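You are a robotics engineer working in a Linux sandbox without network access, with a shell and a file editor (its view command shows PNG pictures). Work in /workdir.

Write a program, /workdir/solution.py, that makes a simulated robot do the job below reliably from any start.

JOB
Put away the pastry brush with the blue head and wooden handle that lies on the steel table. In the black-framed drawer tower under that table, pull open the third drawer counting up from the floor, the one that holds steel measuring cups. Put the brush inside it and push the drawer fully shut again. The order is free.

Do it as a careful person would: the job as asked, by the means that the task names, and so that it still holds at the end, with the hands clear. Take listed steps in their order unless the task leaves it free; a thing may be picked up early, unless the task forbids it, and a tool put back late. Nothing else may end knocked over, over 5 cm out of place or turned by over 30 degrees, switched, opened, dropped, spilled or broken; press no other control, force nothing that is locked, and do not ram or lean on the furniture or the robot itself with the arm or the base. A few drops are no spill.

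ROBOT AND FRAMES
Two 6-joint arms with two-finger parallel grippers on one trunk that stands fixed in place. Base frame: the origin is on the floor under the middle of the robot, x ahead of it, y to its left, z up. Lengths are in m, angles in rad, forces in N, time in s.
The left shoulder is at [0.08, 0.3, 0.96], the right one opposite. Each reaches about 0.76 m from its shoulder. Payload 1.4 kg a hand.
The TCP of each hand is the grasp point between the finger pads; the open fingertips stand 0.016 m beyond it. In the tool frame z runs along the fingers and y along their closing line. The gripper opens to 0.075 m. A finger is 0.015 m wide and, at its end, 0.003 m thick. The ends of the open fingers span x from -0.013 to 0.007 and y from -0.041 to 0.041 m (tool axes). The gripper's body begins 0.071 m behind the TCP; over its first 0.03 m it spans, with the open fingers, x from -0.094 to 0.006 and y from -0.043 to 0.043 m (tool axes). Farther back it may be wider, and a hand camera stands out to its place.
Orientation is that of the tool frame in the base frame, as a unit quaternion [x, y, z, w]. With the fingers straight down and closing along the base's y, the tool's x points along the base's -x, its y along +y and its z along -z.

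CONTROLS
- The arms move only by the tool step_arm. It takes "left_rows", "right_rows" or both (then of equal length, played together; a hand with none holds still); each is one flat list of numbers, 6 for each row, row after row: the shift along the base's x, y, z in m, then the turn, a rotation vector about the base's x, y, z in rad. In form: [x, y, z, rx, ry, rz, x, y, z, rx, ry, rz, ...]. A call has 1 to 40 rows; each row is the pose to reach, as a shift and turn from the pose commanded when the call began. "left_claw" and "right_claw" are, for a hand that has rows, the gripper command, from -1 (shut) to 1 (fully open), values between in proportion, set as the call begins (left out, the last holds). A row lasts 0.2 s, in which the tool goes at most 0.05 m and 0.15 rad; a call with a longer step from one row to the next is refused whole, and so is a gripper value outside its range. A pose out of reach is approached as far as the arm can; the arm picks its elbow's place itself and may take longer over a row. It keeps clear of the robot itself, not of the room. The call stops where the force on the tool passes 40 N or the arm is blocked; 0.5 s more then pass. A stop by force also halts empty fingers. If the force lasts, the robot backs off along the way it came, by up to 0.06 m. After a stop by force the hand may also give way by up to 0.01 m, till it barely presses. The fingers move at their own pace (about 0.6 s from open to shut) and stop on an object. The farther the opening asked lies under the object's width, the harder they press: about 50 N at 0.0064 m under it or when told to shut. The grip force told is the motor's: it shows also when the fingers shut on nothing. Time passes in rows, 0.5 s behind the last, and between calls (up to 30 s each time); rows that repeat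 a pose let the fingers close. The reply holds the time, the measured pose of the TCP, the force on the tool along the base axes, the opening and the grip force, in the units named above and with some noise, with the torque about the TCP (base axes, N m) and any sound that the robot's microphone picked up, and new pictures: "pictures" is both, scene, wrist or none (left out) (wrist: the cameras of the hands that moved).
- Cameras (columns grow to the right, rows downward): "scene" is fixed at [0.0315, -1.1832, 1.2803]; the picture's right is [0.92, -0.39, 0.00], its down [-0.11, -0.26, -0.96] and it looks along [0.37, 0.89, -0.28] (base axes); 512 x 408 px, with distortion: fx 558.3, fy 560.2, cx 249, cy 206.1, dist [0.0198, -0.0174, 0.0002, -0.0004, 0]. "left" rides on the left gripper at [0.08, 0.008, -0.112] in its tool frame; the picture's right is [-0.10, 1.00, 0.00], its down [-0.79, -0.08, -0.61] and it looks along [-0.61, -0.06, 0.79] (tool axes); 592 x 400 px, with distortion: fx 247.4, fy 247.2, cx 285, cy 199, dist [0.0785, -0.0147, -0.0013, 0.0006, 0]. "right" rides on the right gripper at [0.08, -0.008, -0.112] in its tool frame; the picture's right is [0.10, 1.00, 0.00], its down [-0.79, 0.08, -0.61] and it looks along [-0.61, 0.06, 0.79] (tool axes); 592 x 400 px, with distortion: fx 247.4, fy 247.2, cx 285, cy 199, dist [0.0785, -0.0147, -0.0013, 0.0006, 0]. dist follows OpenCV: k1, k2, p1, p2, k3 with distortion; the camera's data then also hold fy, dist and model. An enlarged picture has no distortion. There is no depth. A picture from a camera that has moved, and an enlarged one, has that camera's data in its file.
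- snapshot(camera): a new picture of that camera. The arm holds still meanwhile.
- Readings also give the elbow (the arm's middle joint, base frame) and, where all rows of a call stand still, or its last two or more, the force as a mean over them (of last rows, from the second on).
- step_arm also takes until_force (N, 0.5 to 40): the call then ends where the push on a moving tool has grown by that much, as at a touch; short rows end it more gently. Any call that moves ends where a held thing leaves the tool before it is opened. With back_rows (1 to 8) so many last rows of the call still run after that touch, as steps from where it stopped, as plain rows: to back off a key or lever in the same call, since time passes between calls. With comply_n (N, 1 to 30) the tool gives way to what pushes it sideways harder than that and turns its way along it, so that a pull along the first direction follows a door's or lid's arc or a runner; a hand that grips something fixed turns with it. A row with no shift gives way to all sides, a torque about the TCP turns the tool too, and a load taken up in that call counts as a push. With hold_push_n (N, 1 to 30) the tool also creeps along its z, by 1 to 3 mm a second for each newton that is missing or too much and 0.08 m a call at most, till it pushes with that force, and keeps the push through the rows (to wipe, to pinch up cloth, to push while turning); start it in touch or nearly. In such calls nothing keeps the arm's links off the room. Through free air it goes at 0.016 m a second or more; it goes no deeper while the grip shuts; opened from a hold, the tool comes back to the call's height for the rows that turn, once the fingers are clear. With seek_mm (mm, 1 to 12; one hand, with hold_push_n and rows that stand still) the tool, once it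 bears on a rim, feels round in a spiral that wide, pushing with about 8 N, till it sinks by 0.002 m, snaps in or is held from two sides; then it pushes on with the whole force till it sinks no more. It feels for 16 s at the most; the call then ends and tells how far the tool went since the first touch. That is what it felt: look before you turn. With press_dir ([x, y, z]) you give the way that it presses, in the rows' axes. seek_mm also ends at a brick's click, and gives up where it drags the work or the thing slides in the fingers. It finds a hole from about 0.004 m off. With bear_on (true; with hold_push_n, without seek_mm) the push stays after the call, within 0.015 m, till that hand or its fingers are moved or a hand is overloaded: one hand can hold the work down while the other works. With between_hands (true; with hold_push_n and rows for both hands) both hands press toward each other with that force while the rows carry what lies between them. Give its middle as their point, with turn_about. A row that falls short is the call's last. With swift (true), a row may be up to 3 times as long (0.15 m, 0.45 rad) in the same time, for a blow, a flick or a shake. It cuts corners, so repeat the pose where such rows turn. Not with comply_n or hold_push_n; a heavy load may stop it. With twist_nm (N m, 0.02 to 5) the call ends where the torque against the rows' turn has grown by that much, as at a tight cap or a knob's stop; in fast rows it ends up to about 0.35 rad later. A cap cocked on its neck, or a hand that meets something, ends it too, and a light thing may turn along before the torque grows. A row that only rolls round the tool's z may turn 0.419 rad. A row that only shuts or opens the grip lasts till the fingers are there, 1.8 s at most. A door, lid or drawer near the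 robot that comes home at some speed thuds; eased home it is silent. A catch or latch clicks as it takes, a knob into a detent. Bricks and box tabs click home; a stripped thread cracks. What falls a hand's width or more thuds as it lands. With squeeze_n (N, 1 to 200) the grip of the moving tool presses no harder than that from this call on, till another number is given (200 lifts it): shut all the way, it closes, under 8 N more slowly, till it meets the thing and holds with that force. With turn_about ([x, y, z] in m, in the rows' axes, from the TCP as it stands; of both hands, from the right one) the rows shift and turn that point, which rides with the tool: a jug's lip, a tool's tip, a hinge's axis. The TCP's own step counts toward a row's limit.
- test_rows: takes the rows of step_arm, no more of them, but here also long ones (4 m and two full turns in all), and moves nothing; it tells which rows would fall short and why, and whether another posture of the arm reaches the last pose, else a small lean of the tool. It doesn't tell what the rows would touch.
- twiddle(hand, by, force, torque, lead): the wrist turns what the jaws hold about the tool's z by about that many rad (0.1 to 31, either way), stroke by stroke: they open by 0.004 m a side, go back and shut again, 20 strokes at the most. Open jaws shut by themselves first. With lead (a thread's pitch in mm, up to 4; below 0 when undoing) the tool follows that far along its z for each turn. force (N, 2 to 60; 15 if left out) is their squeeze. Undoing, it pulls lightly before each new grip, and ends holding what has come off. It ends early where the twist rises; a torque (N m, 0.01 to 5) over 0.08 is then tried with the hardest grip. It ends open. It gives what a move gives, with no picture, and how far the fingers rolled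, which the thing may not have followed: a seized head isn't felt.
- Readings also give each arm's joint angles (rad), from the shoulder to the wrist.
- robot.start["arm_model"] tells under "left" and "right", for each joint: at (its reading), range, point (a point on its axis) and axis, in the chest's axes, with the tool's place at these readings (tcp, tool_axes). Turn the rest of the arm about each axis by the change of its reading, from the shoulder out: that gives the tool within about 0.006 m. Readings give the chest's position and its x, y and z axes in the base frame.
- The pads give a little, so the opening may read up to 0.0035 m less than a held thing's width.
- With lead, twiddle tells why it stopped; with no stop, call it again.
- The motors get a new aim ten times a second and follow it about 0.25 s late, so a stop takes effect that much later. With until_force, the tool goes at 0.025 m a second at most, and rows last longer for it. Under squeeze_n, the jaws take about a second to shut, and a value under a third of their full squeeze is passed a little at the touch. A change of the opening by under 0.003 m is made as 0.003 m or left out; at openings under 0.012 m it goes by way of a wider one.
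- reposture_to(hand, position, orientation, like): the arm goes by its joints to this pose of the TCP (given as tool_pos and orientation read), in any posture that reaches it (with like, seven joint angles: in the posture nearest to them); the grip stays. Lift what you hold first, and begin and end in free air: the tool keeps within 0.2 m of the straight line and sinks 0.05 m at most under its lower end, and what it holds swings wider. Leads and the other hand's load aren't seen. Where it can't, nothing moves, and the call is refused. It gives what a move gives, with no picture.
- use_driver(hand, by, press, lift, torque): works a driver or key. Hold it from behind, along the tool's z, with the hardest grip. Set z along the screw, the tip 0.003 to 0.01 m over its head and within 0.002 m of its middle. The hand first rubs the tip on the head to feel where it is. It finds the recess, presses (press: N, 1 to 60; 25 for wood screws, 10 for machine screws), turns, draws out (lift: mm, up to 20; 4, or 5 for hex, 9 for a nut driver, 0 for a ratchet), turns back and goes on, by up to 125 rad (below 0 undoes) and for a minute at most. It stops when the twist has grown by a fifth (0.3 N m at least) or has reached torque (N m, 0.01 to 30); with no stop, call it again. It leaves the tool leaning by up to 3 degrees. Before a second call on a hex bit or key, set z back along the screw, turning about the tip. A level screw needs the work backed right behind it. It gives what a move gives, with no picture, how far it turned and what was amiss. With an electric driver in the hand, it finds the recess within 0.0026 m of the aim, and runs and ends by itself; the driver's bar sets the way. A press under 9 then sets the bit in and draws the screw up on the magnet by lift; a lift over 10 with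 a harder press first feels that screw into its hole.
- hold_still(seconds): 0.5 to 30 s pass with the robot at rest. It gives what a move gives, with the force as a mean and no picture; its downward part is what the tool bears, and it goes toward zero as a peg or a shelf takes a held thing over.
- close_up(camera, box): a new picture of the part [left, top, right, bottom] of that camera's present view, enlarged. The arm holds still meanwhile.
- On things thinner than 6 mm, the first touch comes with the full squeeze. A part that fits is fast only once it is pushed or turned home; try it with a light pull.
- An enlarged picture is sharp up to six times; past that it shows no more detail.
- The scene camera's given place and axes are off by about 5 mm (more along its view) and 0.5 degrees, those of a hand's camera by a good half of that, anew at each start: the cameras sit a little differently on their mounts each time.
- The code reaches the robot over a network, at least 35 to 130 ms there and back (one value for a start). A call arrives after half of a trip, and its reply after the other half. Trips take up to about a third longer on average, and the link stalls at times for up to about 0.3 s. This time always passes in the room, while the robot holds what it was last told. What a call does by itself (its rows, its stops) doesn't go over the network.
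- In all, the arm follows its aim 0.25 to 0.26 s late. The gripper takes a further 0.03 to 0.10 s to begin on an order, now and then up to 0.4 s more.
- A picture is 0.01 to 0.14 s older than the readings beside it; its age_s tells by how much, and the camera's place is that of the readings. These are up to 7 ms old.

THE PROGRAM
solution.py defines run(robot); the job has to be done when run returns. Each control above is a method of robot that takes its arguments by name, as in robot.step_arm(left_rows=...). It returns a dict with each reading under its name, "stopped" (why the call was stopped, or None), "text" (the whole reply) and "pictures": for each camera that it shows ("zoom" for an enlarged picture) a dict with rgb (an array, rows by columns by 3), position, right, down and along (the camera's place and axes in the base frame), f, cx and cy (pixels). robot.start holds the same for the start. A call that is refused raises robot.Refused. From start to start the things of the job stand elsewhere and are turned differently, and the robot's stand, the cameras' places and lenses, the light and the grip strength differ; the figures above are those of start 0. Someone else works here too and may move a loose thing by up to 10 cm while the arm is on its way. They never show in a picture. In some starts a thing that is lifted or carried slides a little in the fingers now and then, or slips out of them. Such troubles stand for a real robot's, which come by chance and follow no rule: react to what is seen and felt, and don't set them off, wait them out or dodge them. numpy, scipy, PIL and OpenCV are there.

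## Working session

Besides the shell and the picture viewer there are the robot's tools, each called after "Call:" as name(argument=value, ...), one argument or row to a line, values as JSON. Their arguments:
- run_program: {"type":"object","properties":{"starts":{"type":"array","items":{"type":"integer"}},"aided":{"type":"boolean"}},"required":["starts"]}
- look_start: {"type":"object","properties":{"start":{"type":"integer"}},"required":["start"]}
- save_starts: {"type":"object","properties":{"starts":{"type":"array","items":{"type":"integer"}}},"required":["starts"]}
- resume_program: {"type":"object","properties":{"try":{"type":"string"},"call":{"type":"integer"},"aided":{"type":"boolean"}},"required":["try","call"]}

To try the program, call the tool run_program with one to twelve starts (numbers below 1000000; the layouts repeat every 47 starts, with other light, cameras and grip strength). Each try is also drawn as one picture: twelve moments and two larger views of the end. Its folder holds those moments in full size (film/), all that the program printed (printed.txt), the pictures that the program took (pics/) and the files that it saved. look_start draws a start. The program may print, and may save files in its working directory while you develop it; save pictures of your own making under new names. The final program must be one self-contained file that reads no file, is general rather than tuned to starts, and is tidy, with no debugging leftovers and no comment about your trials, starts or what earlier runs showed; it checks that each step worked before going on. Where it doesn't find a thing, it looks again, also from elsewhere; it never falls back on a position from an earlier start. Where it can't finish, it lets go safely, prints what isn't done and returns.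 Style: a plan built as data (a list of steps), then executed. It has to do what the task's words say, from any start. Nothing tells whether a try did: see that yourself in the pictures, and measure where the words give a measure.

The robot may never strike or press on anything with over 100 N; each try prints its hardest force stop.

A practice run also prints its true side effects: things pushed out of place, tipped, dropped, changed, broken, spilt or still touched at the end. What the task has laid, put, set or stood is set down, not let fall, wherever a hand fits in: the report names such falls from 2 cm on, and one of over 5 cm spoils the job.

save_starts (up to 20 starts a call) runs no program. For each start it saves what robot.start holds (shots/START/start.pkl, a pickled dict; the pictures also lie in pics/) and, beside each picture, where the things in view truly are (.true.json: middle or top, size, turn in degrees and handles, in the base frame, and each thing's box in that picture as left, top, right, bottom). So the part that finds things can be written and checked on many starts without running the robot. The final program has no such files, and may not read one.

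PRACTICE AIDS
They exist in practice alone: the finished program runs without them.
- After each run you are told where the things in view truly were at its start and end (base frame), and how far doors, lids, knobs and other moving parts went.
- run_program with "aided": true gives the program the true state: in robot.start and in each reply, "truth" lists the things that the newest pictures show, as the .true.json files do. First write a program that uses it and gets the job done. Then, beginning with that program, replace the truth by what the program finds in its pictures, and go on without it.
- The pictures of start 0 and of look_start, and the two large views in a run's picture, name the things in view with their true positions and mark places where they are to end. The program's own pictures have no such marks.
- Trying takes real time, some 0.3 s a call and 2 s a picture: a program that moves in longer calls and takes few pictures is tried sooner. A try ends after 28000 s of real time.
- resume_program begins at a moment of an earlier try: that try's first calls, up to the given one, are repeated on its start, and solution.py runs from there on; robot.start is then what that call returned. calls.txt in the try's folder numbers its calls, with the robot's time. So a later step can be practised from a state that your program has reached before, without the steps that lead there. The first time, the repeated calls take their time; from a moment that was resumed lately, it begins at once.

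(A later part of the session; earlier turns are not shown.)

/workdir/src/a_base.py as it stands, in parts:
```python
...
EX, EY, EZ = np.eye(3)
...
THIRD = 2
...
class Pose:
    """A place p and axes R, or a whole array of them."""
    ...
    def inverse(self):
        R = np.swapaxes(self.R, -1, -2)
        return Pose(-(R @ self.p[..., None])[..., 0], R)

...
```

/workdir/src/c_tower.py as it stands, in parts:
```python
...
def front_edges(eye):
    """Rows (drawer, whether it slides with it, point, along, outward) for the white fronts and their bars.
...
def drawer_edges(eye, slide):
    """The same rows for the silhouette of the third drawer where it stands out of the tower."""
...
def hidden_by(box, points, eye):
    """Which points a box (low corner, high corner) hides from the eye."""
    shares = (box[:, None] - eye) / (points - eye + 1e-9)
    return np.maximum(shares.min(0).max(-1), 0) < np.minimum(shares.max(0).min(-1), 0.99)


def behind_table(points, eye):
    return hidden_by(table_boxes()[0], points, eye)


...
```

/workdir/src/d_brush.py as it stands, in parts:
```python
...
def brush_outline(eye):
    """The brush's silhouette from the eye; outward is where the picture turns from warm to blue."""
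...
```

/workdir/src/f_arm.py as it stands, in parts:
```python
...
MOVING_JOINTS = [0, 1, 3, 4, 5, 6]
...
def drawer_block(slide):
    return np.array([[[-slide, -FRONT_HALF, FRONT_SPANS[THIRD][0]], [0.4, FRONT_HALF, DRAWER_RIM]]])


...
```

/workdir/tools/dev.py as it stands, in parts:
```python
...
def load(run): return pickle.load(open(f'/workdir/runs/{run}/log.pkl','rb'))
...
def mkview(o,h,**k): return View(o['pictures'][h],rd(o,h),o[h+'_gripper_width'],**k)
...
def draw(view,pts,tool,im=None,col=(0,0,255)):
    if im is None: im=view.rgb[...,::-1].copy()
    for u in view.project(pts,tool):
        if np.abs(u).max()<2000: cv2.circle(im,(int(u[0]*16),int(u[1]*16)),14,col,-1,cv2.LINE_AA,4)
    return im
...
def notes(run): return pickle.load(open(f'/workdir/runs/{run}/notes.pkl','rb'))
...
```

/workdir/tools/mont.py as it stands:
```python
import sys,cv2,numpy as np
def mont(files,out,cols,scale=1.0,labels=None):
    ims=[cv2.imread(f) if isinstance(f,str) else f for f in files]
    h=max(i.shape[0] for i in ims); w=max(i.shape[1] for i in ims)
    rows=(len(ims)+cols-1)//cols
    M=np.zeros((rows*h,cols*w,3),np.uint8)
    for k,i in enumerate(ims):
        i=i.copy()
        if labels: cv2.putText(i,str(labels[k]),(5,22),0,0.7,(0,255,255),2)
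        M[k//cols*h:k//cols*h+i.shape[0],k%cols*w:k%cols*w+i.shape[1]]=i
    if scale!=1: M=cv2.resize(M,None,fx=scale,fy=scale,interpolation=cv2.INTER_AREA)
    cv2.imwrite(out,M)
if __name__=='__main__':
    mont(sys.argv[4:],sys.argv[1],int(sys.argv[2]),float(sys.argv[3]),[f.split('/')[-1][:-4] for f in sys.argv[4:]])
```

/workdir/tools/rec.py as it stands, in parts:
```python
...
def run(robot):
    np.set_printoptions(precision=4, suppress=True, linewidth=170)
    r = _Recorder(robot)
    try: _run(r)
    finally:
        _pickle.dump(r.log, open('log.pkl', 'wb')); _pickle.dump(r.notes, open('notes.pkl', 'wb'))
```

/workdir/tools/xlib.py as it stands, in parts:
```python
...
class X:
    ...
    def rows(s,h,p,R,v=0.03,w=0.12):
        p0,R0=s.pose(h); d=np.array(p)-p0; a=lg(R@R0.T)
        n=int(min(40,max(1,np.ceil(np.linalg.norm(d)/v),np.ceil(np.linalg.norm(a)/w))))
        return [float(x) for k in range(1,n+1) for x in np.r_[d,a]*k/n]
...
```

Call:
run_program(
  starts=[47,52,50,51],
  aided=true,
)

```text
start 47: the program ran to its end; ended at 139 s after 46 calls; force stops 0; side effects: none; picture: runs/012_start47/film.png
truly, at the start (base frame, m): third tower drawer middle [0.8, 0.086, 0.541], slid to 0.0 (shut 0.0, open 0.27); pastry brush middle [0.577, -0.137, 0.906], turned 14.0 degrees; small tray middle [0.681, 0.435, 0.912], turned -93.0 degrees; mug middle [0.741, 0.376, 0.948], turned -90.0 degrees; glass jar middle [0.65, -0.38, 0.58], turned -90.0 degrees
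truly, at the end (base frame, m): third tower drawer middle [0.551, 0.086, 0.541], slid to 0.2498 (shut 0.0, open 0.27); pastry brush middle [0.565, -0.14, 0.906], turned 14.0 degrees; inside of the third tower drawer top [0.554, 0.086, 0.518], turned -90.0 degrees; small tray middle [0.681, 0.435, 0.912], turned -93.0 degrees; mug middle [0.741, 0.376, 0.948], turned -90.0 degrees; measuring cup middle [0.521, 0.146, 0.544], turned 8.0 degrees; top tower drawer middle [0.8, 0.086, 0.755], slid to 0.0 (shut 0.0, open 0.27)
truly, parts that move: third tower drawer slides from 0 (shut) to 270 (open) mm: 0 at the start, 0 to 249.8 on the way, 249.8 at the end; fourth tower drawer slides from 0 (shut) to 270 (open) mm: 0 at the start, 0 to 0 on the way, 0 at the end; top tower drawer slides from 0 (shut) to 270 (open) mm: 0 at the start, 0 to 0 on the way, 0 at the end; second tower drawer slides from 0 (shut) to 270 (open) mm: 0 at the start, 0 to 0 on the way, 0 at the end
== find the drawer tower 1
  sight left 205 0.96 0.0 [ 0.9644  3.7402  2.9797  1.4747  0.25   -0.4775]
  sight left 163 0.9 0.0 [-2.9974 -0.471  -0.2324  0.387  -0.1202 -0.3635]
  sight right 216 0.89 0.0001 [ 0.7854 -6.0702 -5.1065 -1.815   1.8504  0.3836]
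  sight right 164 0.94 0.0 [ 2.5743 -2.4753 -1.1319 -1.3107  0.3721 -0.2938]
== pull the third drawer open 10
pull left [-0.024  0.     0.59 ] 0 0.0 [30. 70.]
  sight left 127 0.89 0.0001 [-4.0212  8.0401  1.5711 -0.4734 -0.1123 -0.6117]
 near [ 0.6963 -0.6391  1.4102  2.5203 -3.0613 -0.0887] [ 1.0041 -0.5931 -3.3   ]
 at [  5.6321  -0.0492  -2.4019   0.7476   6.9905 -14.1989] [ 1.011  -1.5931 -2.4   ] stopped in row 10 (left hand): the force on the tool changed by as much as was asked; the commanded pose now lies on the row's line, as far along as the tool got
 gripped 0.0096 [  4.5363   0.053   -4.3064   1.1791  15.2668 -12.3229] [ 1.6096 -1.389  -0.3   ]
 pulled 0.24966339931149914 0.0099 [ 3.0027 -0.3794 -5.    ] None
 backed [ 2.0068 -0.9863 -3.1   ] None
== find room beside the measuring cups 24
  sight left 79 0.89 0.2479 [ 3.2933 -0.2913 -1.7876  0.1934 -0.4495  0.0979]
cups [[ 0.108  0.052  0.039]
 [ 0.128 -0.078  0.039]]
{'left': [10, 10, 9, 8, 2, 9, 9, 9, 8, -3, 7, 7, 6, 4, -3, 7, 6, 6, 4, 1], 'right': [9, 10, 11, 10, 5, 8, 10, 10, 10, -2, 6, 9, 7, 7, 4, 6, 7, 7, 6, 4]}
== pick up the brush 27
brush [-0.041  -0.2185  0.8958] 14.251779710032084 ('true', array([-0.0434, -0.2178,  0.906 ]), 14, 0)
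 pinch right station -0.075 pitch/skew/tilt [55.  0.  0.]
  touch [ 2.08    0.7081 -0.1496 -0.1329  0.2365 -0.4379] [1.7969 0.4136 5.4   ]
  closed 0.0163 0.017036363636363634
Could not pick up the brush: stopped in row 10 (right hand): the held thing left the tool; the commanded pose is now the measured one

start 52: the program ran to its end; ended at 202 s after 80 calls; force stops 0; side effects: none; picture: runs/012_start52/film.png
truly, at the start (base frame, m): third tower drawer middle [0.8, 0.036, 0.541], slid to 0.0 (shut 0.0, open 0.27); pastry brush middle [0.693, -0.152, 0.906], turned -180.0 degrees; small tray middle [0.72, 0.385, 0.912], turned -93.0 degrees; mug middle [0.78, 0.326, 0.948], turned -90.0 degrees; glass jar middle [0.65, -0.43, 0.58], turned -90.0 degrees
truly, at the end (base frame, m): third tower drawer middle [0.54, 0.036, 0.541], slid to 0.2601 (shut 0.0, open 0.27); pastry brush middle [0.693, -0.152, 0.906], turned -180.0 degrees; inside of the third tower drawer top [0.544, 0.036, 0.518], turned -90.0 degrees; small tray middle [0.72, 0.385, 0.912], turned -93.0 degrees; top tower drawer middle [0.8, 0.036, 0.755], slid to 0.0 (shut 0.0, open 0.27); mug middle [0.78, 0.326, 0.948], turned -90.0 degrees; measuring cup middle [0.51, 0.096, 0.544], turned 8.0 degrees; fourth tower drawer middle [0.8, 0.036, 0.66], slid to 0.0 (shut 0.0, open 0.27); measuring cup middle [0.53, -0.034, 0.544], turned 10.0 degrees
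truly, parts that move: third tower drawer slides from 0 (shut) to 270 (open) mm: 0 at the start, 0 to 260.1 on the way, 260.1 at the end; fourth tower drawer slides from 0 (shut) to 270 (open) mm: 0 at the start, 0 to 0 on the way, 0 at the end; top tower drawer slides from 0 (shut) to 270 (open) mm: 0 at the start, 0 to 0 on the way, 0 at the end; second tower drawer slides from 0 (shut) to 270 (open) mm: 0 at the start, 0 to 0 on the way, 0 at the end
== find the drawer tower 1
  sight left 206 0.9 0.0001 [-9.7463  4.0858  5.7047 -0.7412 -1.8073 -0.7706]
  sight left 191 0.89 0.0 [ 4.3199 -3.5347  1.3615  0.2978  0.1326  0.4039]
  sight right 64 0.3 0.0 [-24.5122 -11.9536  -0.5292  -2.0183  -1.5346  -2.7637]
  sight right 120 0.64 0.0001 [12.8838 40.7908 -1.1007 -0.8835 -2.0989 -1.0442]
  sight right 167 0.9 0.0 [-10.8265   2.8413  16.41     2.5395  -2.5439   0.906 ]
== pull the third drawer open 10
pull left [-0.024  0.05   0.59 ] 0 0.0 [30. 65.]
  sight left 139 0.87 0.0001 [-2.5415  0.8369 -1.2366 -0.0182 -0.4344 -0.401 ]
 near [-1.2762  0.058  -0.3816 -1.049  -0.166   1.1302] [-1.3806  1.4192  2.5   ]
 at [ 0.5571 -1.0363  0.8782 -0.5162  0.4378 -1.3263] [-4.1803  1.4577  5.4   ] None
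 gripped 0.0099 [ 0.1862 -0.4389 -0.0626  7.773   6.0637 -1.2705] [-3.7886  0.8523  3.7   ]
 pulled 0.2632447887357276 0.0099 [ 2.9039  0.26   -4.    ] None
 backed [ 1.5902 -0.722  -3.1   ] None
== find room beside the measuring cups 21
  sight left 49 0.89 0.2571 [10.4202 -1.5392 -3.3636  0.6389 -0.4675  0.5473]
cups [[ 0.128 -0.076  0.039]
 [ 0.106  0.054  0.039]]
{'left': [11, 11, 11, 9, 7, 9, 11, 11, 10, 8, 7, 6, 7, 6, 4, 6, 7, 8, 8, 6], 'right': [10, 11, 11, 10, 8, 8, 11, 11, 10, 9, 7, 7, 7, 7, 5, 6, 7, 9, 8, 6]}
== pick up the brush 24
brush [ 0.0587 -0.1955  0.88  ] -179.98172231002772 ('true', array([ 0.0569, -0.1878,  0.906 ]), -181, 0)
 pinch right station 0.078 pitch/skew/tilt [55.  0.  0.]
  touch [-10.6288  -2.6401 -33.0893  -1.7344   6.0156   0.2839] [-13.1466  -3.2151  -0.8   ]
brush [ 0.0693 -0.1927  0.8851] -179.8670528138263 ('true', array([ 0.0569, -0.1878,  0.906 ]), -181, 0)
 pinch right station 0.078 pitch/skew/tilt [55.  0.  0.]
  touch [  1.7912   0.9514 -18.1727  -0.2224   1.5692   0.1316] [-6.812  -0.8041  1.2   ]
brush [ 0.0599 -0.1953  0.8802] -179.8657338280577 ('true', array([ 0.0569, -0.1878,  0.906 ]), -181, 0)
 pinch right station 0.078 pitch/skew/tilt [55.  0.  0.]
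  touch [  2.4871   2.0643 -10.1195   0.0406   0.7479   0.1189] [-11.1214  -1.4434  -1.    ]
brush [ 0.0868 -0.1895  0.9071] -179.50288437544435 ('true', array([ 0.0569, -0.1878,  0.906 ]), -181, 0)
 pinch right station 0.078 pitch/skew/tilt [50.  0.  0.]
Could not pick up the brush: stopped in row 7 (right hand): the arm was blocked; the commanded pose is now the measured one

start 50: the program ran to its end; ended at 275 s after 99 calls; force stops 0; side effects: none; picture: runs/012_start50/film.png
truly, at the start (base frame, m): third tower drawer middle [0.8, -0.114, 0.541], slid to 0.0 (shut 0.0, open 0.27); pastry brush middle [0.761, -0.156, 0.906], turned 149.0 degrees; small tray middle [0.829, 0.235, 0.912], turned -93.0 degrees
truly, at the end (base frame, m): third tower drawer middle [0.8, -0.114, 0.541], slid to -0.0 (shut 0.0, open 0.27); pastry brush middle [0.758, -0.127, 0.524], turned 174.0 degrees; small tray middle [0.829, 0.235, 0.912], turned -93.0 degrees
truly, parts that move: third tower drawer slides from 0 (shut) to 270 (open) mm: 0 at the start, 0 to 257.6 on the way, -0 at the end; fourth tower drawer slides from 0 (shut) to 270 (open) mm: 0 at the start, 0 to 0 on the way, 0 at the end; second tower drawer slides from 0 (shut) to 270 (open) mm: 0 at the start, 0 to 0 on the way, 0 at the end; top tower drawer slides from 0 (shut) to 270 (open) mm: 0 at the start, 0 to 0 on the way, 0 at the end
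.8233 1.9069 2.    ]
  raked [-2.3033 -1.5496 -4.7702 -4.2975 22.0232 -6.6532] [5.4211 1.7355 0.    ]
brush [0.1383 0.0062 0.8867] -152.06648893078625 ('true', array([ 0.131 , -0.0125,  0.906 ]), -152, 0)
 rake? left merit -1.00 station -0.078 pull 0.021 gap -0.024 across 0.99 swerve/pitch/roll [-30.  25. -90.]
 rake? right merit 0.72 station 0.078 pull 0.090 gap 0.025 across 0.70 swerve/pitch/roll [-30.  46.  90.]
 pinch merit 0.9304513253631541
 pinch right station 0.093 pitch/skew/tilt [47.  0.  0.]
brush [0.1531 0.0009 0.8981] -151.63271092580595 ('true', array([ 0.131 , -0.0125,  0.906 ]), -152, 0)
 rake? left merit -1.00 station -0.078 pull 0.027 gap -0.024 across 0.99 swerve/pitch/roll [-30.  25. -90.]
 rake? right merit 0.68 station 0.078 pull 0.090 gap 0.030 across 0.71 swerve/pitch/roll [-30.  43.  90.]
 pinch merit 0.8858327414444876
 pinch right station 0.083 pitch/skew/tilt [41.  0.  0.]
  touch [-1.0972  0.0273  2.714  -0.0177 -0.2123  0.0151] [7.7161 1.3081 1.8   ]
  closed 0.0353 0.036
  shift to [-0.038  -0.05    0.9004] 180.0 0.03769886630635883
brush [-0.0288 -0.05    0.8971] -178.64817351823083 ('true', array([-0.0515, -0.0513,  0.906 ]), -179, 0)
 pinch right station 0.055 pitch/skew/tilt [55.  0.  0.]
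  touch [ 0.181  -1.4408  2.6961 -0.041   0.0008 -0.3522] [-2.9213 -1.7653  1.8   ]
  closed 0.0348 0.036
  lifted 0.0348 ('true', array([-0.0605, -0.0512,  0.955 ]), -179, 1)
== lay the brush in the drawer 77
place 0.005235672510641868 [ 0.1298 -0.018   0.5205] [173.5547  -1.4585  -7.9071]
  sight right 41 0.98 0.2486 [ 7.7069  7.6362 -2.0733 -0.5052 -0.3968  0.8179]
  sight right 41 0.98 0.2486 [ 8.993   8.9149 -1.9502 -0.7263 -0.3116  0.6589]
  over 0.0348 ('true', array([-0.1291, -0.0194,  0.64  ]), 173, 8)
  down [-1.328  -0.1789  1.5586 -0.0285  0.5153 -0.0412] [-2.1153 -1.2749  3.5   ] 0.0348 ('true', array([-0.1221, -0.0175,  0.526 ]), 173, 8)
  laid ('true', array([-0.1221, -0.0165,  0.524 ]), 173, 0)
== push the drawer shut 91
push right [ 0.    -0.115  0.59 ] 1 0.0 [20. 70.]
 pushed 0.03341450839461588 [-4.714  -1.1439  5.5   ] None
  sight right 128 0.79 0.0471 [-3.5173  3.3782 -0.4305  0.3181  0.0465 -0.2599]
 home 0.00936572488861774 [ 0.5024  0.194  -1.6   ] stopped in row 11 (right hand): the force on the tool changed by as much as was asked; the commanded pose now lies on the row's line, as far along as the tool got
  sight right 139 0.81 0.0019 [-1.3601 -0.3763 -0.9784 -0.0086  0.2965 -0.3749]
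== take the hands away 98

start 51: the program ran to its end; ended at 249 s after 93 calls; force stops 0; side effects: pastry brush was let fall 4 cm into its place; picture: runs/012_start51/film.png
truly, at the start (base frame, m): third tower drawer middle [0.85, 0.036, 0.541], slid to 0.0 (shut 0.0, open 0.27); pastry brush middle [0.696, -0.192, 0.906], turned -46.0 degrees; small tray middle [0.804, 0.385, 0.912], turned -93.0 degrees
truly, at the end (base frame, m): third tower drawer middle [0.85, 0.036, 0.541], slid to -0.0 (shut 0.0, open 0.27); small tray middle [0.804, 0.385, 0.912], turned -93.0 degrees
truly, parts that move: third tower drawer slides from 0 (shut) to 270 (open) mm: 0 at the start, 0 to 255.3 on the way, -0 at the end; fourth tower drawer slides from 0 (shut) to 270 (open) mm: 0 at the start, 0 to 0 on the way, -0 at the end; top tower drawer slides from 0 (shut) to 270 (open) mm: 0 at the start, 0 to 0 on the way, 0 at the end; second tower drawer slides from 0 (shut) to 270 (open) mm: 0 at the start, 0 to 0 on the way, 0 at the end
4] [-7.8276  3.5395  6.9   ] None
 gripped 0.0098 [-0.3277 -0.419  -0.6775  2.0502  4.6372 -2.5571] [-3.9022  0.2698  4.3   ]
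 pulled 0.26217938062626606 0.0095 [ 3.6123 -1.5721 -6.6   ] None
 backed [ 0.6     0.0046 -2.8   ] None
== find room beside the measuring cups 22
  sight left 49 0.83 0.2489 [ 7.8683  1.566  -3.2127 -0.2271 -1.7034 -0.2961]
cups [[ 0.124 -0.078  0.039]
 [ 0.104  0.054  0.039]]
{'left': [10, 11, 9, 7, 3, 10, 11, 9, 8, 3, 5, 7, 7, 2, -3, 5, 6, 7, 5, 0], 'right': [11, 10, 9, 7, 3, 8, 10, 10, 9, -3, 5, 5, 7, 3, 2, 5, 6, 7, 6, 2]}
== pick up the brush 25
brush [ 0.0197 -0.2365  0.9033] -45.82831114512999 ('true', array([ 0.0092, -0.2288,  0.906 ]), -46, 0)
 rake? left merit -1.00 station -0.078 pull 0.090 gap -0.025 across 0.35 swerve/pitch/roll [-30.  25. -90.]
 rake? right merit 0.85 station -0.078 pull 0.086 gap 0.024 across 0.87 swerve/pitch/roll [ 0. 40. 30.]
 pinch merit 0.9486725877128165
 pinch right station -0.08 pitch/skew/tilt [41. 18.  0.]
  touch [ 7.4623  2.5793 -4.6944 -0.2505  0.557  -0.2799] [-2.8925 -1.9114 -0.9   ]
  closed 0.0165 0.017109090909090907
  shift to [-0.038  -0.17    0.8958] 0.0 0.0430716799761917
brush [-0.043  -0.167   0.8979] 0.4715966997269495 ('true', array([-0.048 , -0.1671,  0.906 ]), 1, 0)
 pinch right station -0.075 pitch/skew/tilt [45.  0.  0.]
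  touch [-0.3074  1.008  -1.435  -0.022  -0.095   0.1448] [-0.1083  2.0996  6.    ]
  closed 0.0162 0.017036363636363634
  lifted 0.0162 ('true', array([-0.058 , -0.1691,  0.951 ]), 0, 1)
== lay the brush in the drawer 68
place 0.010827336014149693 [ 0.1553 -0.0114  0.5276] [2.8156 6.2677 2.3712]
  sight right 46 0.88 0.2489 [ 5.2638  1.4557 -2.1888 -0.4788 -0.7428  0.151 ]
  over 0.0162 ('true', array([-0.1183, -0.0067,  0.65  ]), 4, 6)
  down [-4.6245 -4.7624 -1.995  -0.3617  1.0548 -0.191 ] [-0.5018  0.2969  0.9   ] 0.0162 ('true', array([-0.1062, -0.0126,  0.578 ]), 1, 21)
  laid ('true', array([-0.0982, -0.0125,  0.524 ]), 1, 0)
== push the drawer shut 85
push left [0.    0.115 0.59 ] 1 0.0 [25. 45.]
 pushed 0.028786987515498005 [-5.1024  0.3686  4.5   ] None
  sight left 46 0.69 0.0298 [-4.0327  4.0281  2.0853  0.2384 -0.9534 -0.7253]
 home 0.0016362063970793254 [-0.7044  0.3922  0.2   ] stopped in row 12 (left hand): the force on the tool changed by as much as was asked; the commanded pose now lies on the row's line, as far along as the tool got
  sight left 72 0.94 0.0015 [-2.4444  0.2256 -1.0389  0.4169 -1.5587  1.6138]
== take the hands away 93
```

```bash
cd /workdir/tools; cat > notes.py <<'E'
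from dev import *
# usage: notes.py cols scale tags run[:from[:to]] ...
ims=[];lab=[];tags=sys.argv[3].split(',')
for arg in sys.argv[4:]:
    r,*k=arg.split(':'); L=load(r); lo=int(k[0]) if k else 0; hi=int(k[1]) if len(k)>1 else 10**6
    for n in notes(r):
        if (n['tag'] in tags or tags==['all']) and lo<=n['i']<=hi:
            v=mkview(L[n['i']][2],n['hand']); t=Pose(*n['tool']); im=v.rgb[...,::-1].copy(); extra=''
            if n.get('pose') is not None:
                B=Pose(*n['pose']); rel=B.inverse()@t; im=draw(v,brush_outline((rel@v.mount).p)[0],rel,im); extra=' z%.3f'%B.p[2]
            if n['tag']=='tower':
                t=Pose(*n['fit']); eye=(t@v.mount).p; rows=front_edges(eye); sl=n['fslide']
                if sl>0.05: rows=np.vstack([rows[(rows[:,0]!=THIRD)&~hidden_by(drawer_block(sl)[0],rows[:,2:5],eye)],drawer_edges(eye,sl)])
                P=rows[:,2:5]+sl*np.outer((rows[:,0]==THIRD)*rows[:,1],-EX); im=draw(v,P[~behind_table(P,eye)],t,im)
            if 'count' in n: extra+=' %d %.2f'%(n['count'],n['share'])
            ims.append(im); lab.append(f"{r[9:]}:{n['i']} {n['hand'][0]} {n['tag']}"+extra)
mont(ims,'/workdir/view/a.png',int(sys.argv[1]),float(sys.argv[2]),lab)
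E
python notes.py 4 0.8 all 012_start52
```

```text
(no output)
```

View /workdir/view/a.png

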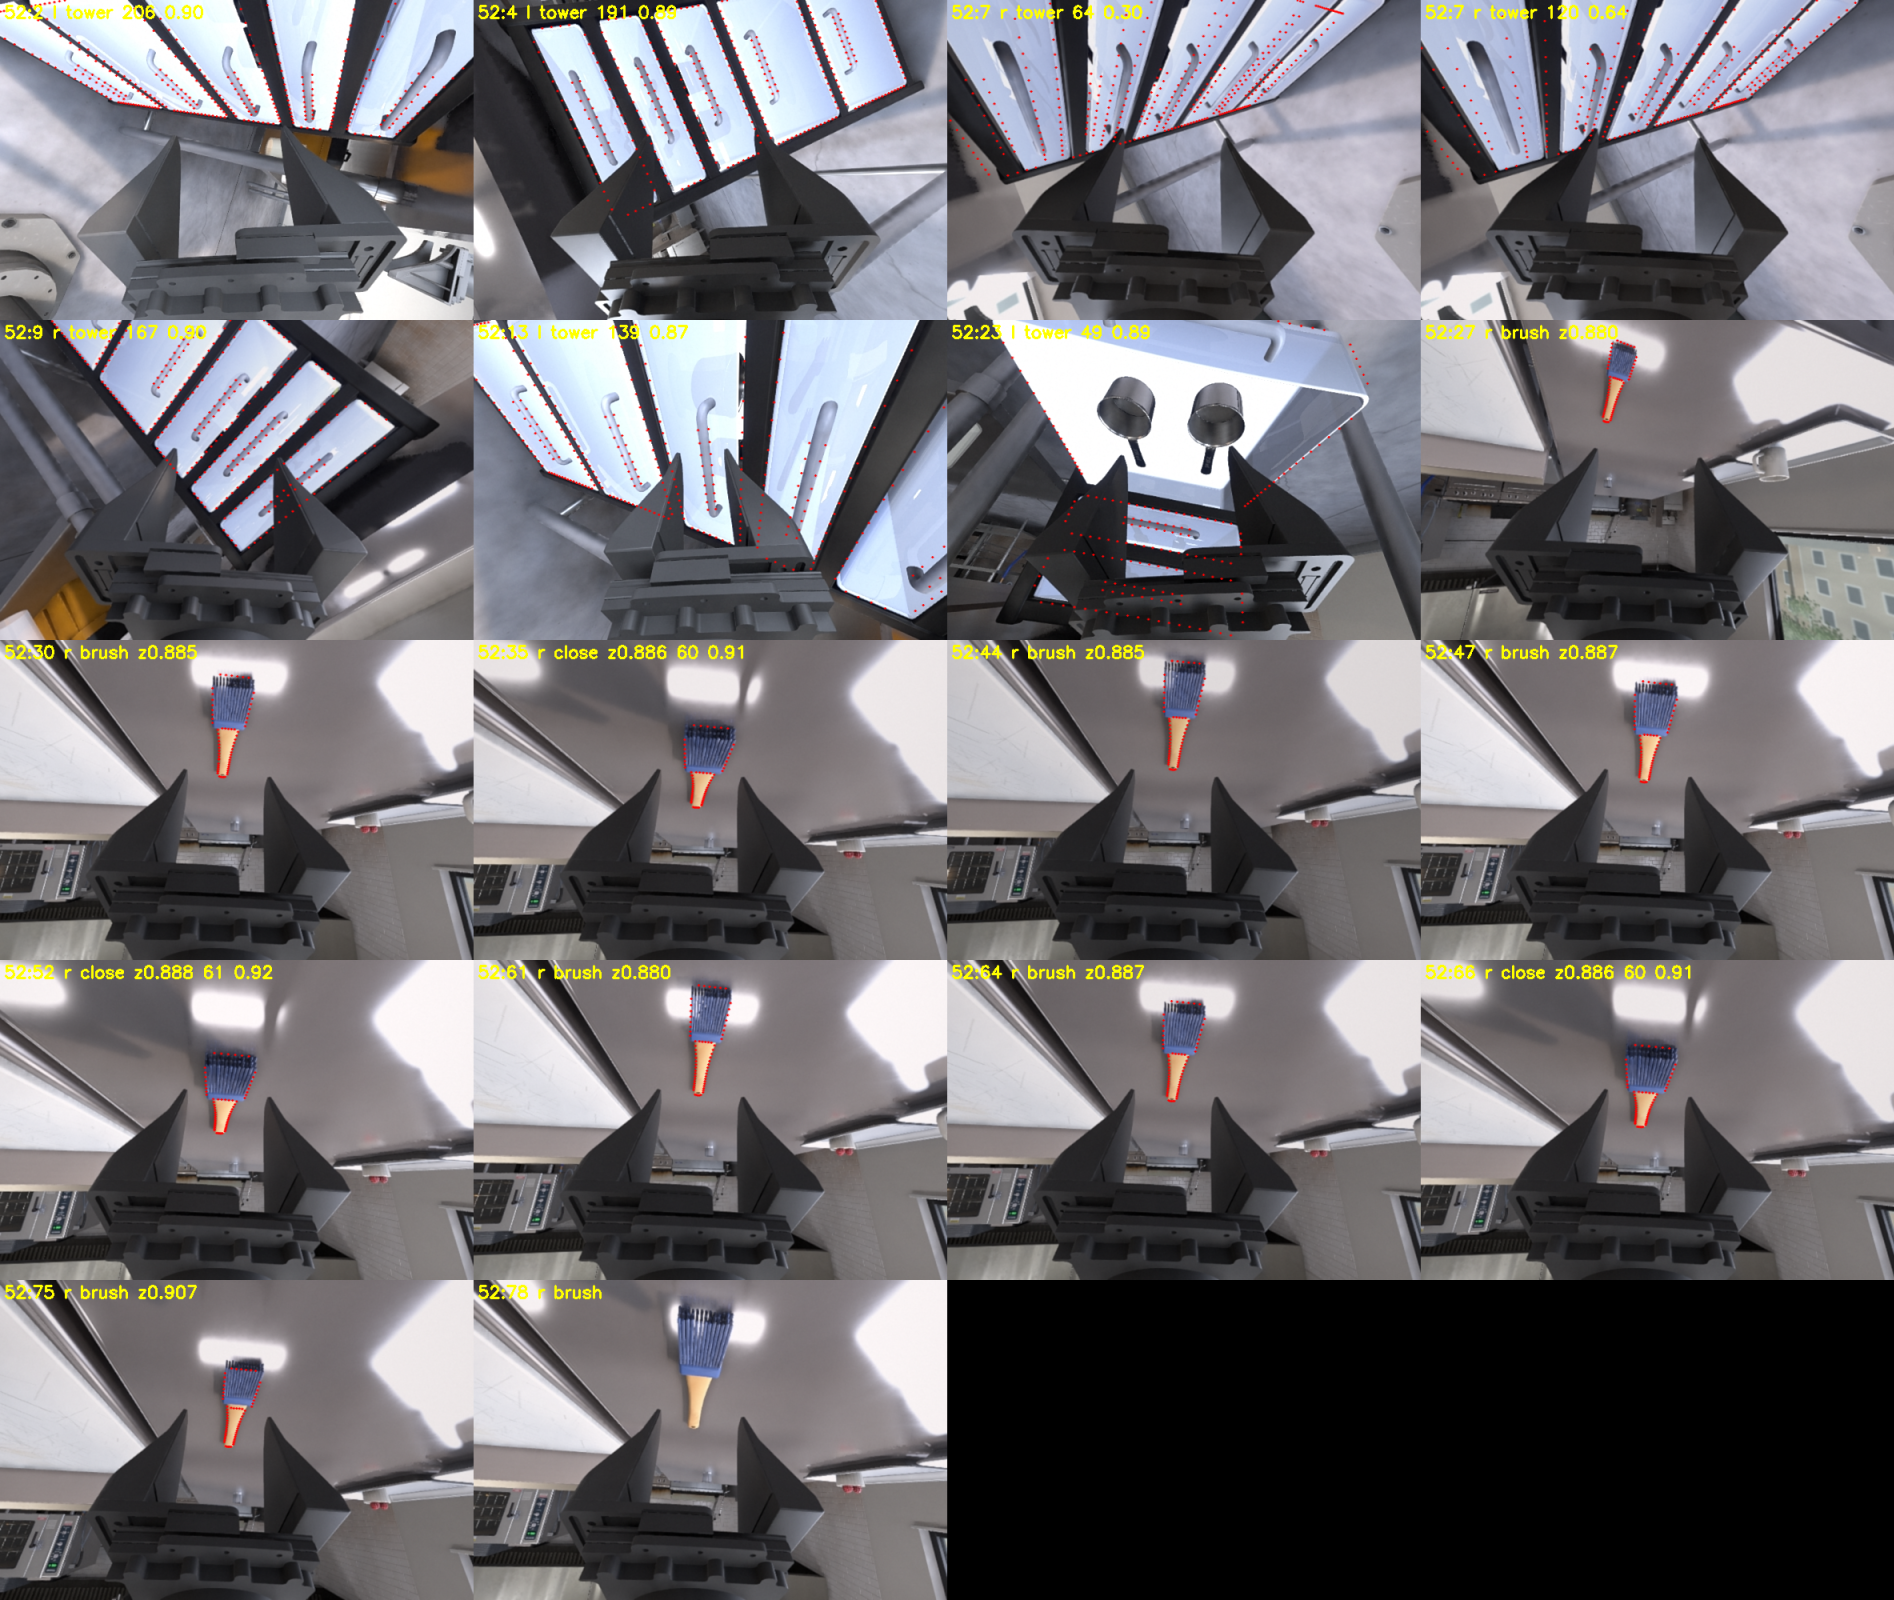

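```bash
cd /workdir/tools; cat > calls.py <<'E'
from dev import *
r,lo,hi=sys.argv[1],int(sys.argv[2]),int(sys.argv[3]); L=load(r)
for i in range(lo,min(hi+1,len(L))):
    n,k,o=L[i]; h='left' if 'left_rows' in k else 'right'; rows=np.array(k.get(h+'_rows',[0]*6)).reshape(-1,6)
    print(i,h[0],'t%.1f'%o['t'],len(rows),'last',np.round(rows[-1]*1000).astype(int),{a:b for a,b in k.items() if 'rows' not in a},'pos',np.array(o[h+'_tool_pos']),'q',np.array(o[h+'_joint angles'])[MOVING_JOINTS],'F',o[h+'_ft_force'],'w',o[h+'_gripper_width'],o[h+'_grip_force'],(o['stopped'] or '')[:60], o.get('sound',''))
E
python calls.py 012_start52 28 44;  python calls.py 012_start52 66 80; python calls.py 012_start47 38 47; python - <<'E'
from dev import *
L=load('012_start47'); print(L[-1][2]['text'][:1500]); print(L[-1][2].keys())
E
```

```text
28 r t124.3 3 last [0 0 0 0 0 0] {'right_claw': 0.6000000000000001} pos [ 0.486 -0.152  1.102] q [0.335 0.433 0.862 1.239 1.583 0.044] F [-1.3, -0.9, -3.1] w 0.06 0.0  
29 r t126.3 7 last [ 113  -14 -122  -11   46 -277] {} pos [ 0.596 -0.162  0.993] q [0.274 0.876 0.576 1.117 1.696 0.216] F [1.7, 0.7, 3.0] w 0.06 0.0  
30 r t127.1 1 last [0 0 0 0 0 0] {'pictures': 'wrist'} pos [ 0.595 -0.162  0.992] q [0.272 0.876 0.579 1.117 1.696 0.216] F [1.8, 1.2, 3.2] w 0.06 0.1  
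31 r t129.6 9 last [ 16   1 -63  -1  37  13] {} pos [ 0.613 -0.163  0.927] q [0.26  0.969 0.656 0.988 1.684 0.206] F [-2.5, 0.3, 1.1] w 0.06 0.0  
32 r t131.0 4 last [  1   3  18   3 -38  -8] {} pos [ 0.614 -0.161  0.93 ] q [0.264 0.958 0.668 0.972 1.689 0.213] F [4.9, 1.4, 0.0] w 0.06 0.1  
33 r t132.3 3 last [-1 -4  2 -3  6  5] {} pos [ 0.614 -0.163  0.931] q [0.26  0.949 0.681 0.967 1.689 0.213] F [4.9, 1.7, -0.8] w 0.06 0.0  
34 r t133.5 3 last [-1  4 -4  3 14 12] {} pos [ 0.613 -0.16   0.935] q [0.265 0.965 0.634 1.004 1.688 0.208] F [-9.0, -3.3, -1.7] w 0.06 0.1  
35 r t134.4 1 last [0 0 0 0 0 0] {'pictures': 'wrist'} pos [ 0.613 -0.161  0.935] q [0.265 0.965 0.632 1.004 1.686 0.208] F [-1.0, -0.3, -0.2] w 0.06 0.0  
36 r t136.3 4 last [  6   4 -17  -3  29   3] {} pos [ 0.615 -0.159  0.913] q [0.264 1.096 0.456 1.103 1.677 0.206] F [-4.3, -1.0, -0.4] w 0.06 0.0  
37 r t137.6 4 last [  6   1  16   6 -48 -14] {} pos [ 0.626 -0.156  0.935] q [0.265 1.059 0.463 1.058 1.686 0.211] F [-1.2, -0.1, -0.6] w 0.06 0.1  
38 r t139.2 5 last [ -6  -4 -18  -7  55   7] {} pos [ 0.619 -0.159  0.916] q [0.264 1.068 0.504 1.059 1.681 0.208] F [-8.8, -2.5, -2.9] w 0.06 0.0  
39 r t140.4 3 last [  1   4   7   2 -15  -4] {} pos [ 0.615 -0.158  0.906] q [0.265 1.168 0.332 1.173 1.681 0.208] F [6.9, 1.7, -0.3] w 0.06 0.0  
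40 r t141.7 4 last [  4  -2  -3   9 -54  -8] {} pos [ 0.632 -0.155  0.94 ] q [0.264 0.946 0.686 0.878 1.682 0.215] F [-13.1, -3.4, -0.8] w 0.06 0.1  
41 r t142.9 3 last [0 0 0 0 0 0] {'right_claw': 0.6000000000000001} pos [ 0.624 -0.158  0.937] q [0.264 0.939 0.698 0.908 1.682 0.215] F [-16.1, -3.7, -1.8] w 0.06 0.1  
42 r t144.9 6 last [-1  0 24 -1  5  0] {} pos [ 0.625 -0.158  0.945] q [0.262 1.044 0.457 1.065 1.682 0.215] F [10.9, 3.7, 2.2] w 0.06 0.1  
43 r t147.1 8 last [-28  -4  68   7 -19  -2] {} pos [ 0.596 -0.163  1.009] q [0.267 0.99  0.288 1.286 1.688 0.223] F [2.2, 0.5, -1.6] w 0.06 0.1  
44 r t147.9 1 last [0 0 0 0 0 0] {'pictures': 'wrist'} pos [ 0.596 -0.163  1.007] q [0.267 0.99  0.291 1.286 1.688 0.223] F [2.4, 0.4, 0.0] w 0.06 0.1  
66 r t181.0 1 last [0 0 0 0 0 0] {'pictures': 'wrist'} pos [ 0.614 -0.159  0.934] q [0.265 0.969 0.632 0.997 1.682 0.208] F [-2.5, -0.3, 0.2] w 0.06 0.0  
67 r t182.4 4 last [  6  -2 -11   1  25  -6] {} pos [ 0.616 -0.162  0.905] q [0.257 1.126 0.424 1.122 1.67  0.209] F [4.6, 2.0, 1.0] w 0.06 0.0  
68 r t183.8 4 last [  4   3  16   0 -44   0] {} pos [ 0.627 -0.158  0.931] q [0.262 1.084 0.426 1.077 1.682 0.209] F [5.7, 1.8, 0.4] w 0.06 0.0  
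69 r t185.3 4 last [ -8  -4 -13  -1  51  -1] {} pos [ 0.617 -0.162  0.917] q [0.257 1.1   0.435 1.115 1.674 0.209] F [-6.5, -1.3, -0.4] w 0.06 0.1  
70 r t186.5 3 last [  4   3   7  -6 -31   2] {} pos [ 0.62  -0.159  0.921] q [0.26  1.077 0.468 1.079 1.677 0.209] F [-4.7, -1.2, -1.3] w 0.06 0.1  
71 r t188.3 6 last [  2  -4 -18   3  -5  -7] {} pos [ 0.619 -0.162  0.917] q [0.257 0.998 0.641 0.969 1.679 0.209] F [-11.1, -1.6, -1.0] w 0.06 0.0  
72 r t189.4 3 last [0 0 0 0 0 0] {'right_claw': 0.6000000000000001} pos [ 0.617 -0.163  0.912] q [0.257 1.004 0.648 0.969 1.681 0.209] F [-13.1, -4.7, -2.0] w 0.06 0.0  
73 r t191.2 6 last [-6 -2 23 -7 28  0] {} pos [ 0.611 -0.165  0.912] q [0.257 1.136 0.37  1.18  1.679 0.206] F [8.6, 1.8, 0.2] w 0.06 0.1  
74 r t193.6 9 last [-31  -2  55  -4  16   0] {} pos [ 0.589 -0.169  0.996] q [0.262 1.007 0.288 1.325 1.684 0.213] F [-3.1, -1.7, 0.6] w 0.06 0.1  
75 r t194.4 1 last [0 0 0 0 0 0] {'pictures': 'wrist'} pos [ 0.586 -0.169  0.988] q [0.262 1.018 0.293 1.339 1.684 0.213] F [-4.4, -1.4, 0.9] w 0.06 0.1  
76 r t195.7 3 last [0 0 0 0 0 0] {'right_claw': 0.6000000000000001} pos [ 0.587 -0.169  0.99 ] q [0.262 1.018 0.284 1.337 1.684 0.213] F [-3.6, -1.2, 0.2] w 0.06 0.0  
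77 r t197.3 5 last [  44   16   24   19 -220   19] {} pos [ 0.633 -0.152  1.022] q [0.279 1.052 0.185 1.164 1.716 0.195] F [1.4, 0.4, 3.1] w 0.06 0.0  
78 r t198.0 1 last [0 0 0 0 0 0] {'pictures': 'wrist'} pos [ 0.632 -0.152  1.023] q [0.279 1.052 0.182 1.168 1.716 0.195] F [1.8, 0.1, 4.3] w 0.06 0.1  
79 r t200.0 3 last [0 0 0 0 0 0] {'right_claw': 1.0} pos [ 0.634 -0.152  1.038] q [0.278 1.037 0.162 1.161 1.716 0.197] F [1.9, -0.6, 4.6] w 0.0751 0.0 stopped in row 3 (right hand): the arm was blocked; the comm 
80 r t201.9 8 last [-172   -5   83  -39  228  268] {} pos [ 0.564 -0.143  0.981] q [0.309 1.023 0.29  1.398 1.625 0.115] F [-14.0, -4.3, -9.4] w 0.0751 0.1 stopped in row 7 (right hand): the arm was blocked; the comm 
38 r t126.5 1 last [0 0 0 0 0 0] {'pictures': 'wrist'} pos [ 0.499 -0.156  0.956] q [0.325 0.297 1.682 0.485 1.607 0.061] F [-4.3, -2.1, -2.3] w 0.041 0.1  
39 r t128.1 5 last [ -1   2 -25  -5  10   3] {} pos [ 0.5   -0.153  0.935] q [0.332 0.325 1.724 0.426 1.609 0.063] F [1.1, 0.8, 3.3] w 0.041 0.1  
40 r t129.2 3 last [  2  -1   8   3 -13  -4] {} pos [ 0.5   -0.153  0.935] q [0.332 0.326 1.721 0.428 1.611 0.066] F [-4.0, -1.6, -1.1] w 0.041 0.1  
41 r t130.4 3 last [  3  -1   9   2 -20   0] {} pos [ 0.503 -0.153  0.939] q [0.328 0.325 1.714 0.428 1.613 0.065] F [-0.4, -1.0, -1.7] w 0.041 0.0  
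42 r t131.6 3 last [ 0  2  5  2 -8  3] {} pos [ 0.503 -0.152  0.941] q [0.333 0.323 1.707 0.429 1.618 0.065] F [1.7, 0.9, -1.7] w 0.041 0.1  
43 r t134.1 10 last [ -5  -2 -36   0  31  15] {} pos [ 0.501 -0.153  0.925] q [0.33  0.326 1.77  0.36  1.606 0.058] F [1.8, 0.4, 5.4] w 0.041 0.0  
44 r t135.5 3 last [0 0 0 0 0 0] {'right_claw': -1.0} pos [ 0.502 -0.154  0.925] q [0.326 0.328 1.772 0.353 1.607 0.054] F [1.2, 0.5, 5.0] w 0.0163 50.0  
45 r t136.2 1 last [0 0 0 0 0 0] {'pictures': 'wrist'} pos [ 0.502 -0.154  0.925] q [0.326 0.328 1.772 0.353 1.607 0.054] F [1.7, 0.9, 3.9] w 0.0163 49.7  
46 r t139.1 12 last [ -7  -1  75   9 -31   2] {} pos [ 0.494 -0.156  0.972] q [0.326 0.258 1.672 0.52  1.602 0.052] F [0.1, -0.6, 0.3] w 0.0 29.1 stopped in row 10 (right hand): the held thing left the tool 
t: 139.1
left_tool_pos: [0.3959, 0.3032, 0.8863]
left_orientation: [-0.002, 1.0, 0.001, 0.002]
left_ft_force: [0.9, 0.1, -0.1]
left_moment: [0.01, 0.01, -0.02]
left_gripper_width: 0.0742
left_grip_force: 0.1
left_joint angles: [-0.007, 0.457, 0.0, 1.634, 1.045, 1.573, -0.005]
left_elbow: [0.1969, 0.3011, 1.1972]
right_tool_pos: [0.4939, -0.1559, 0.9721]
right_orientation: [-0.123, 0.933, 0.049, 0.335]
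right_ft_force: [0.1, -0.6, 0.3]
right_moment: [-0.01, 0.03, 0.01]
right_gripper_width: 0.0
right_grip_force: 29.1
right_joint angles: [0.326, 0.258, 0.0, 1.672, 0.52, 1.602, 0.052]
right_elbow: [0.143, -0.272, 1.2148]
right joints allow a turn about the tool's z of: [1.92, -2.094]
chest position: [-0.0, -0.0, 0.9598]
chest axes: [[1.0, 0.0, 0.0], [0.0, 1.0, 0.0], [0.0, 0.0, 1.0]]
stopped in row 10 (right hand): the held thing left the tool; the commanded pose is now the measured one
dict_keys(['stopped', 'text', 't', 'left_tool_pos', 'left_orientation', 'left_ft_force', 'left_moment', 'left_gripper_width', 'left_grip_force', 'left_joint angles', 'left_elbow', 'right_tool_pos', 'right_orientation', 'right_ft_force', 'right_moment', 'right_gripper_width', 'right_grip_force', 'right_joint angles', 'right_elbow', "right joints allow a turn about the tool's z of", 'chest position', 'chest axes', 'stopped in row 10 (right hand)', 'truth', 'pictures'])
```

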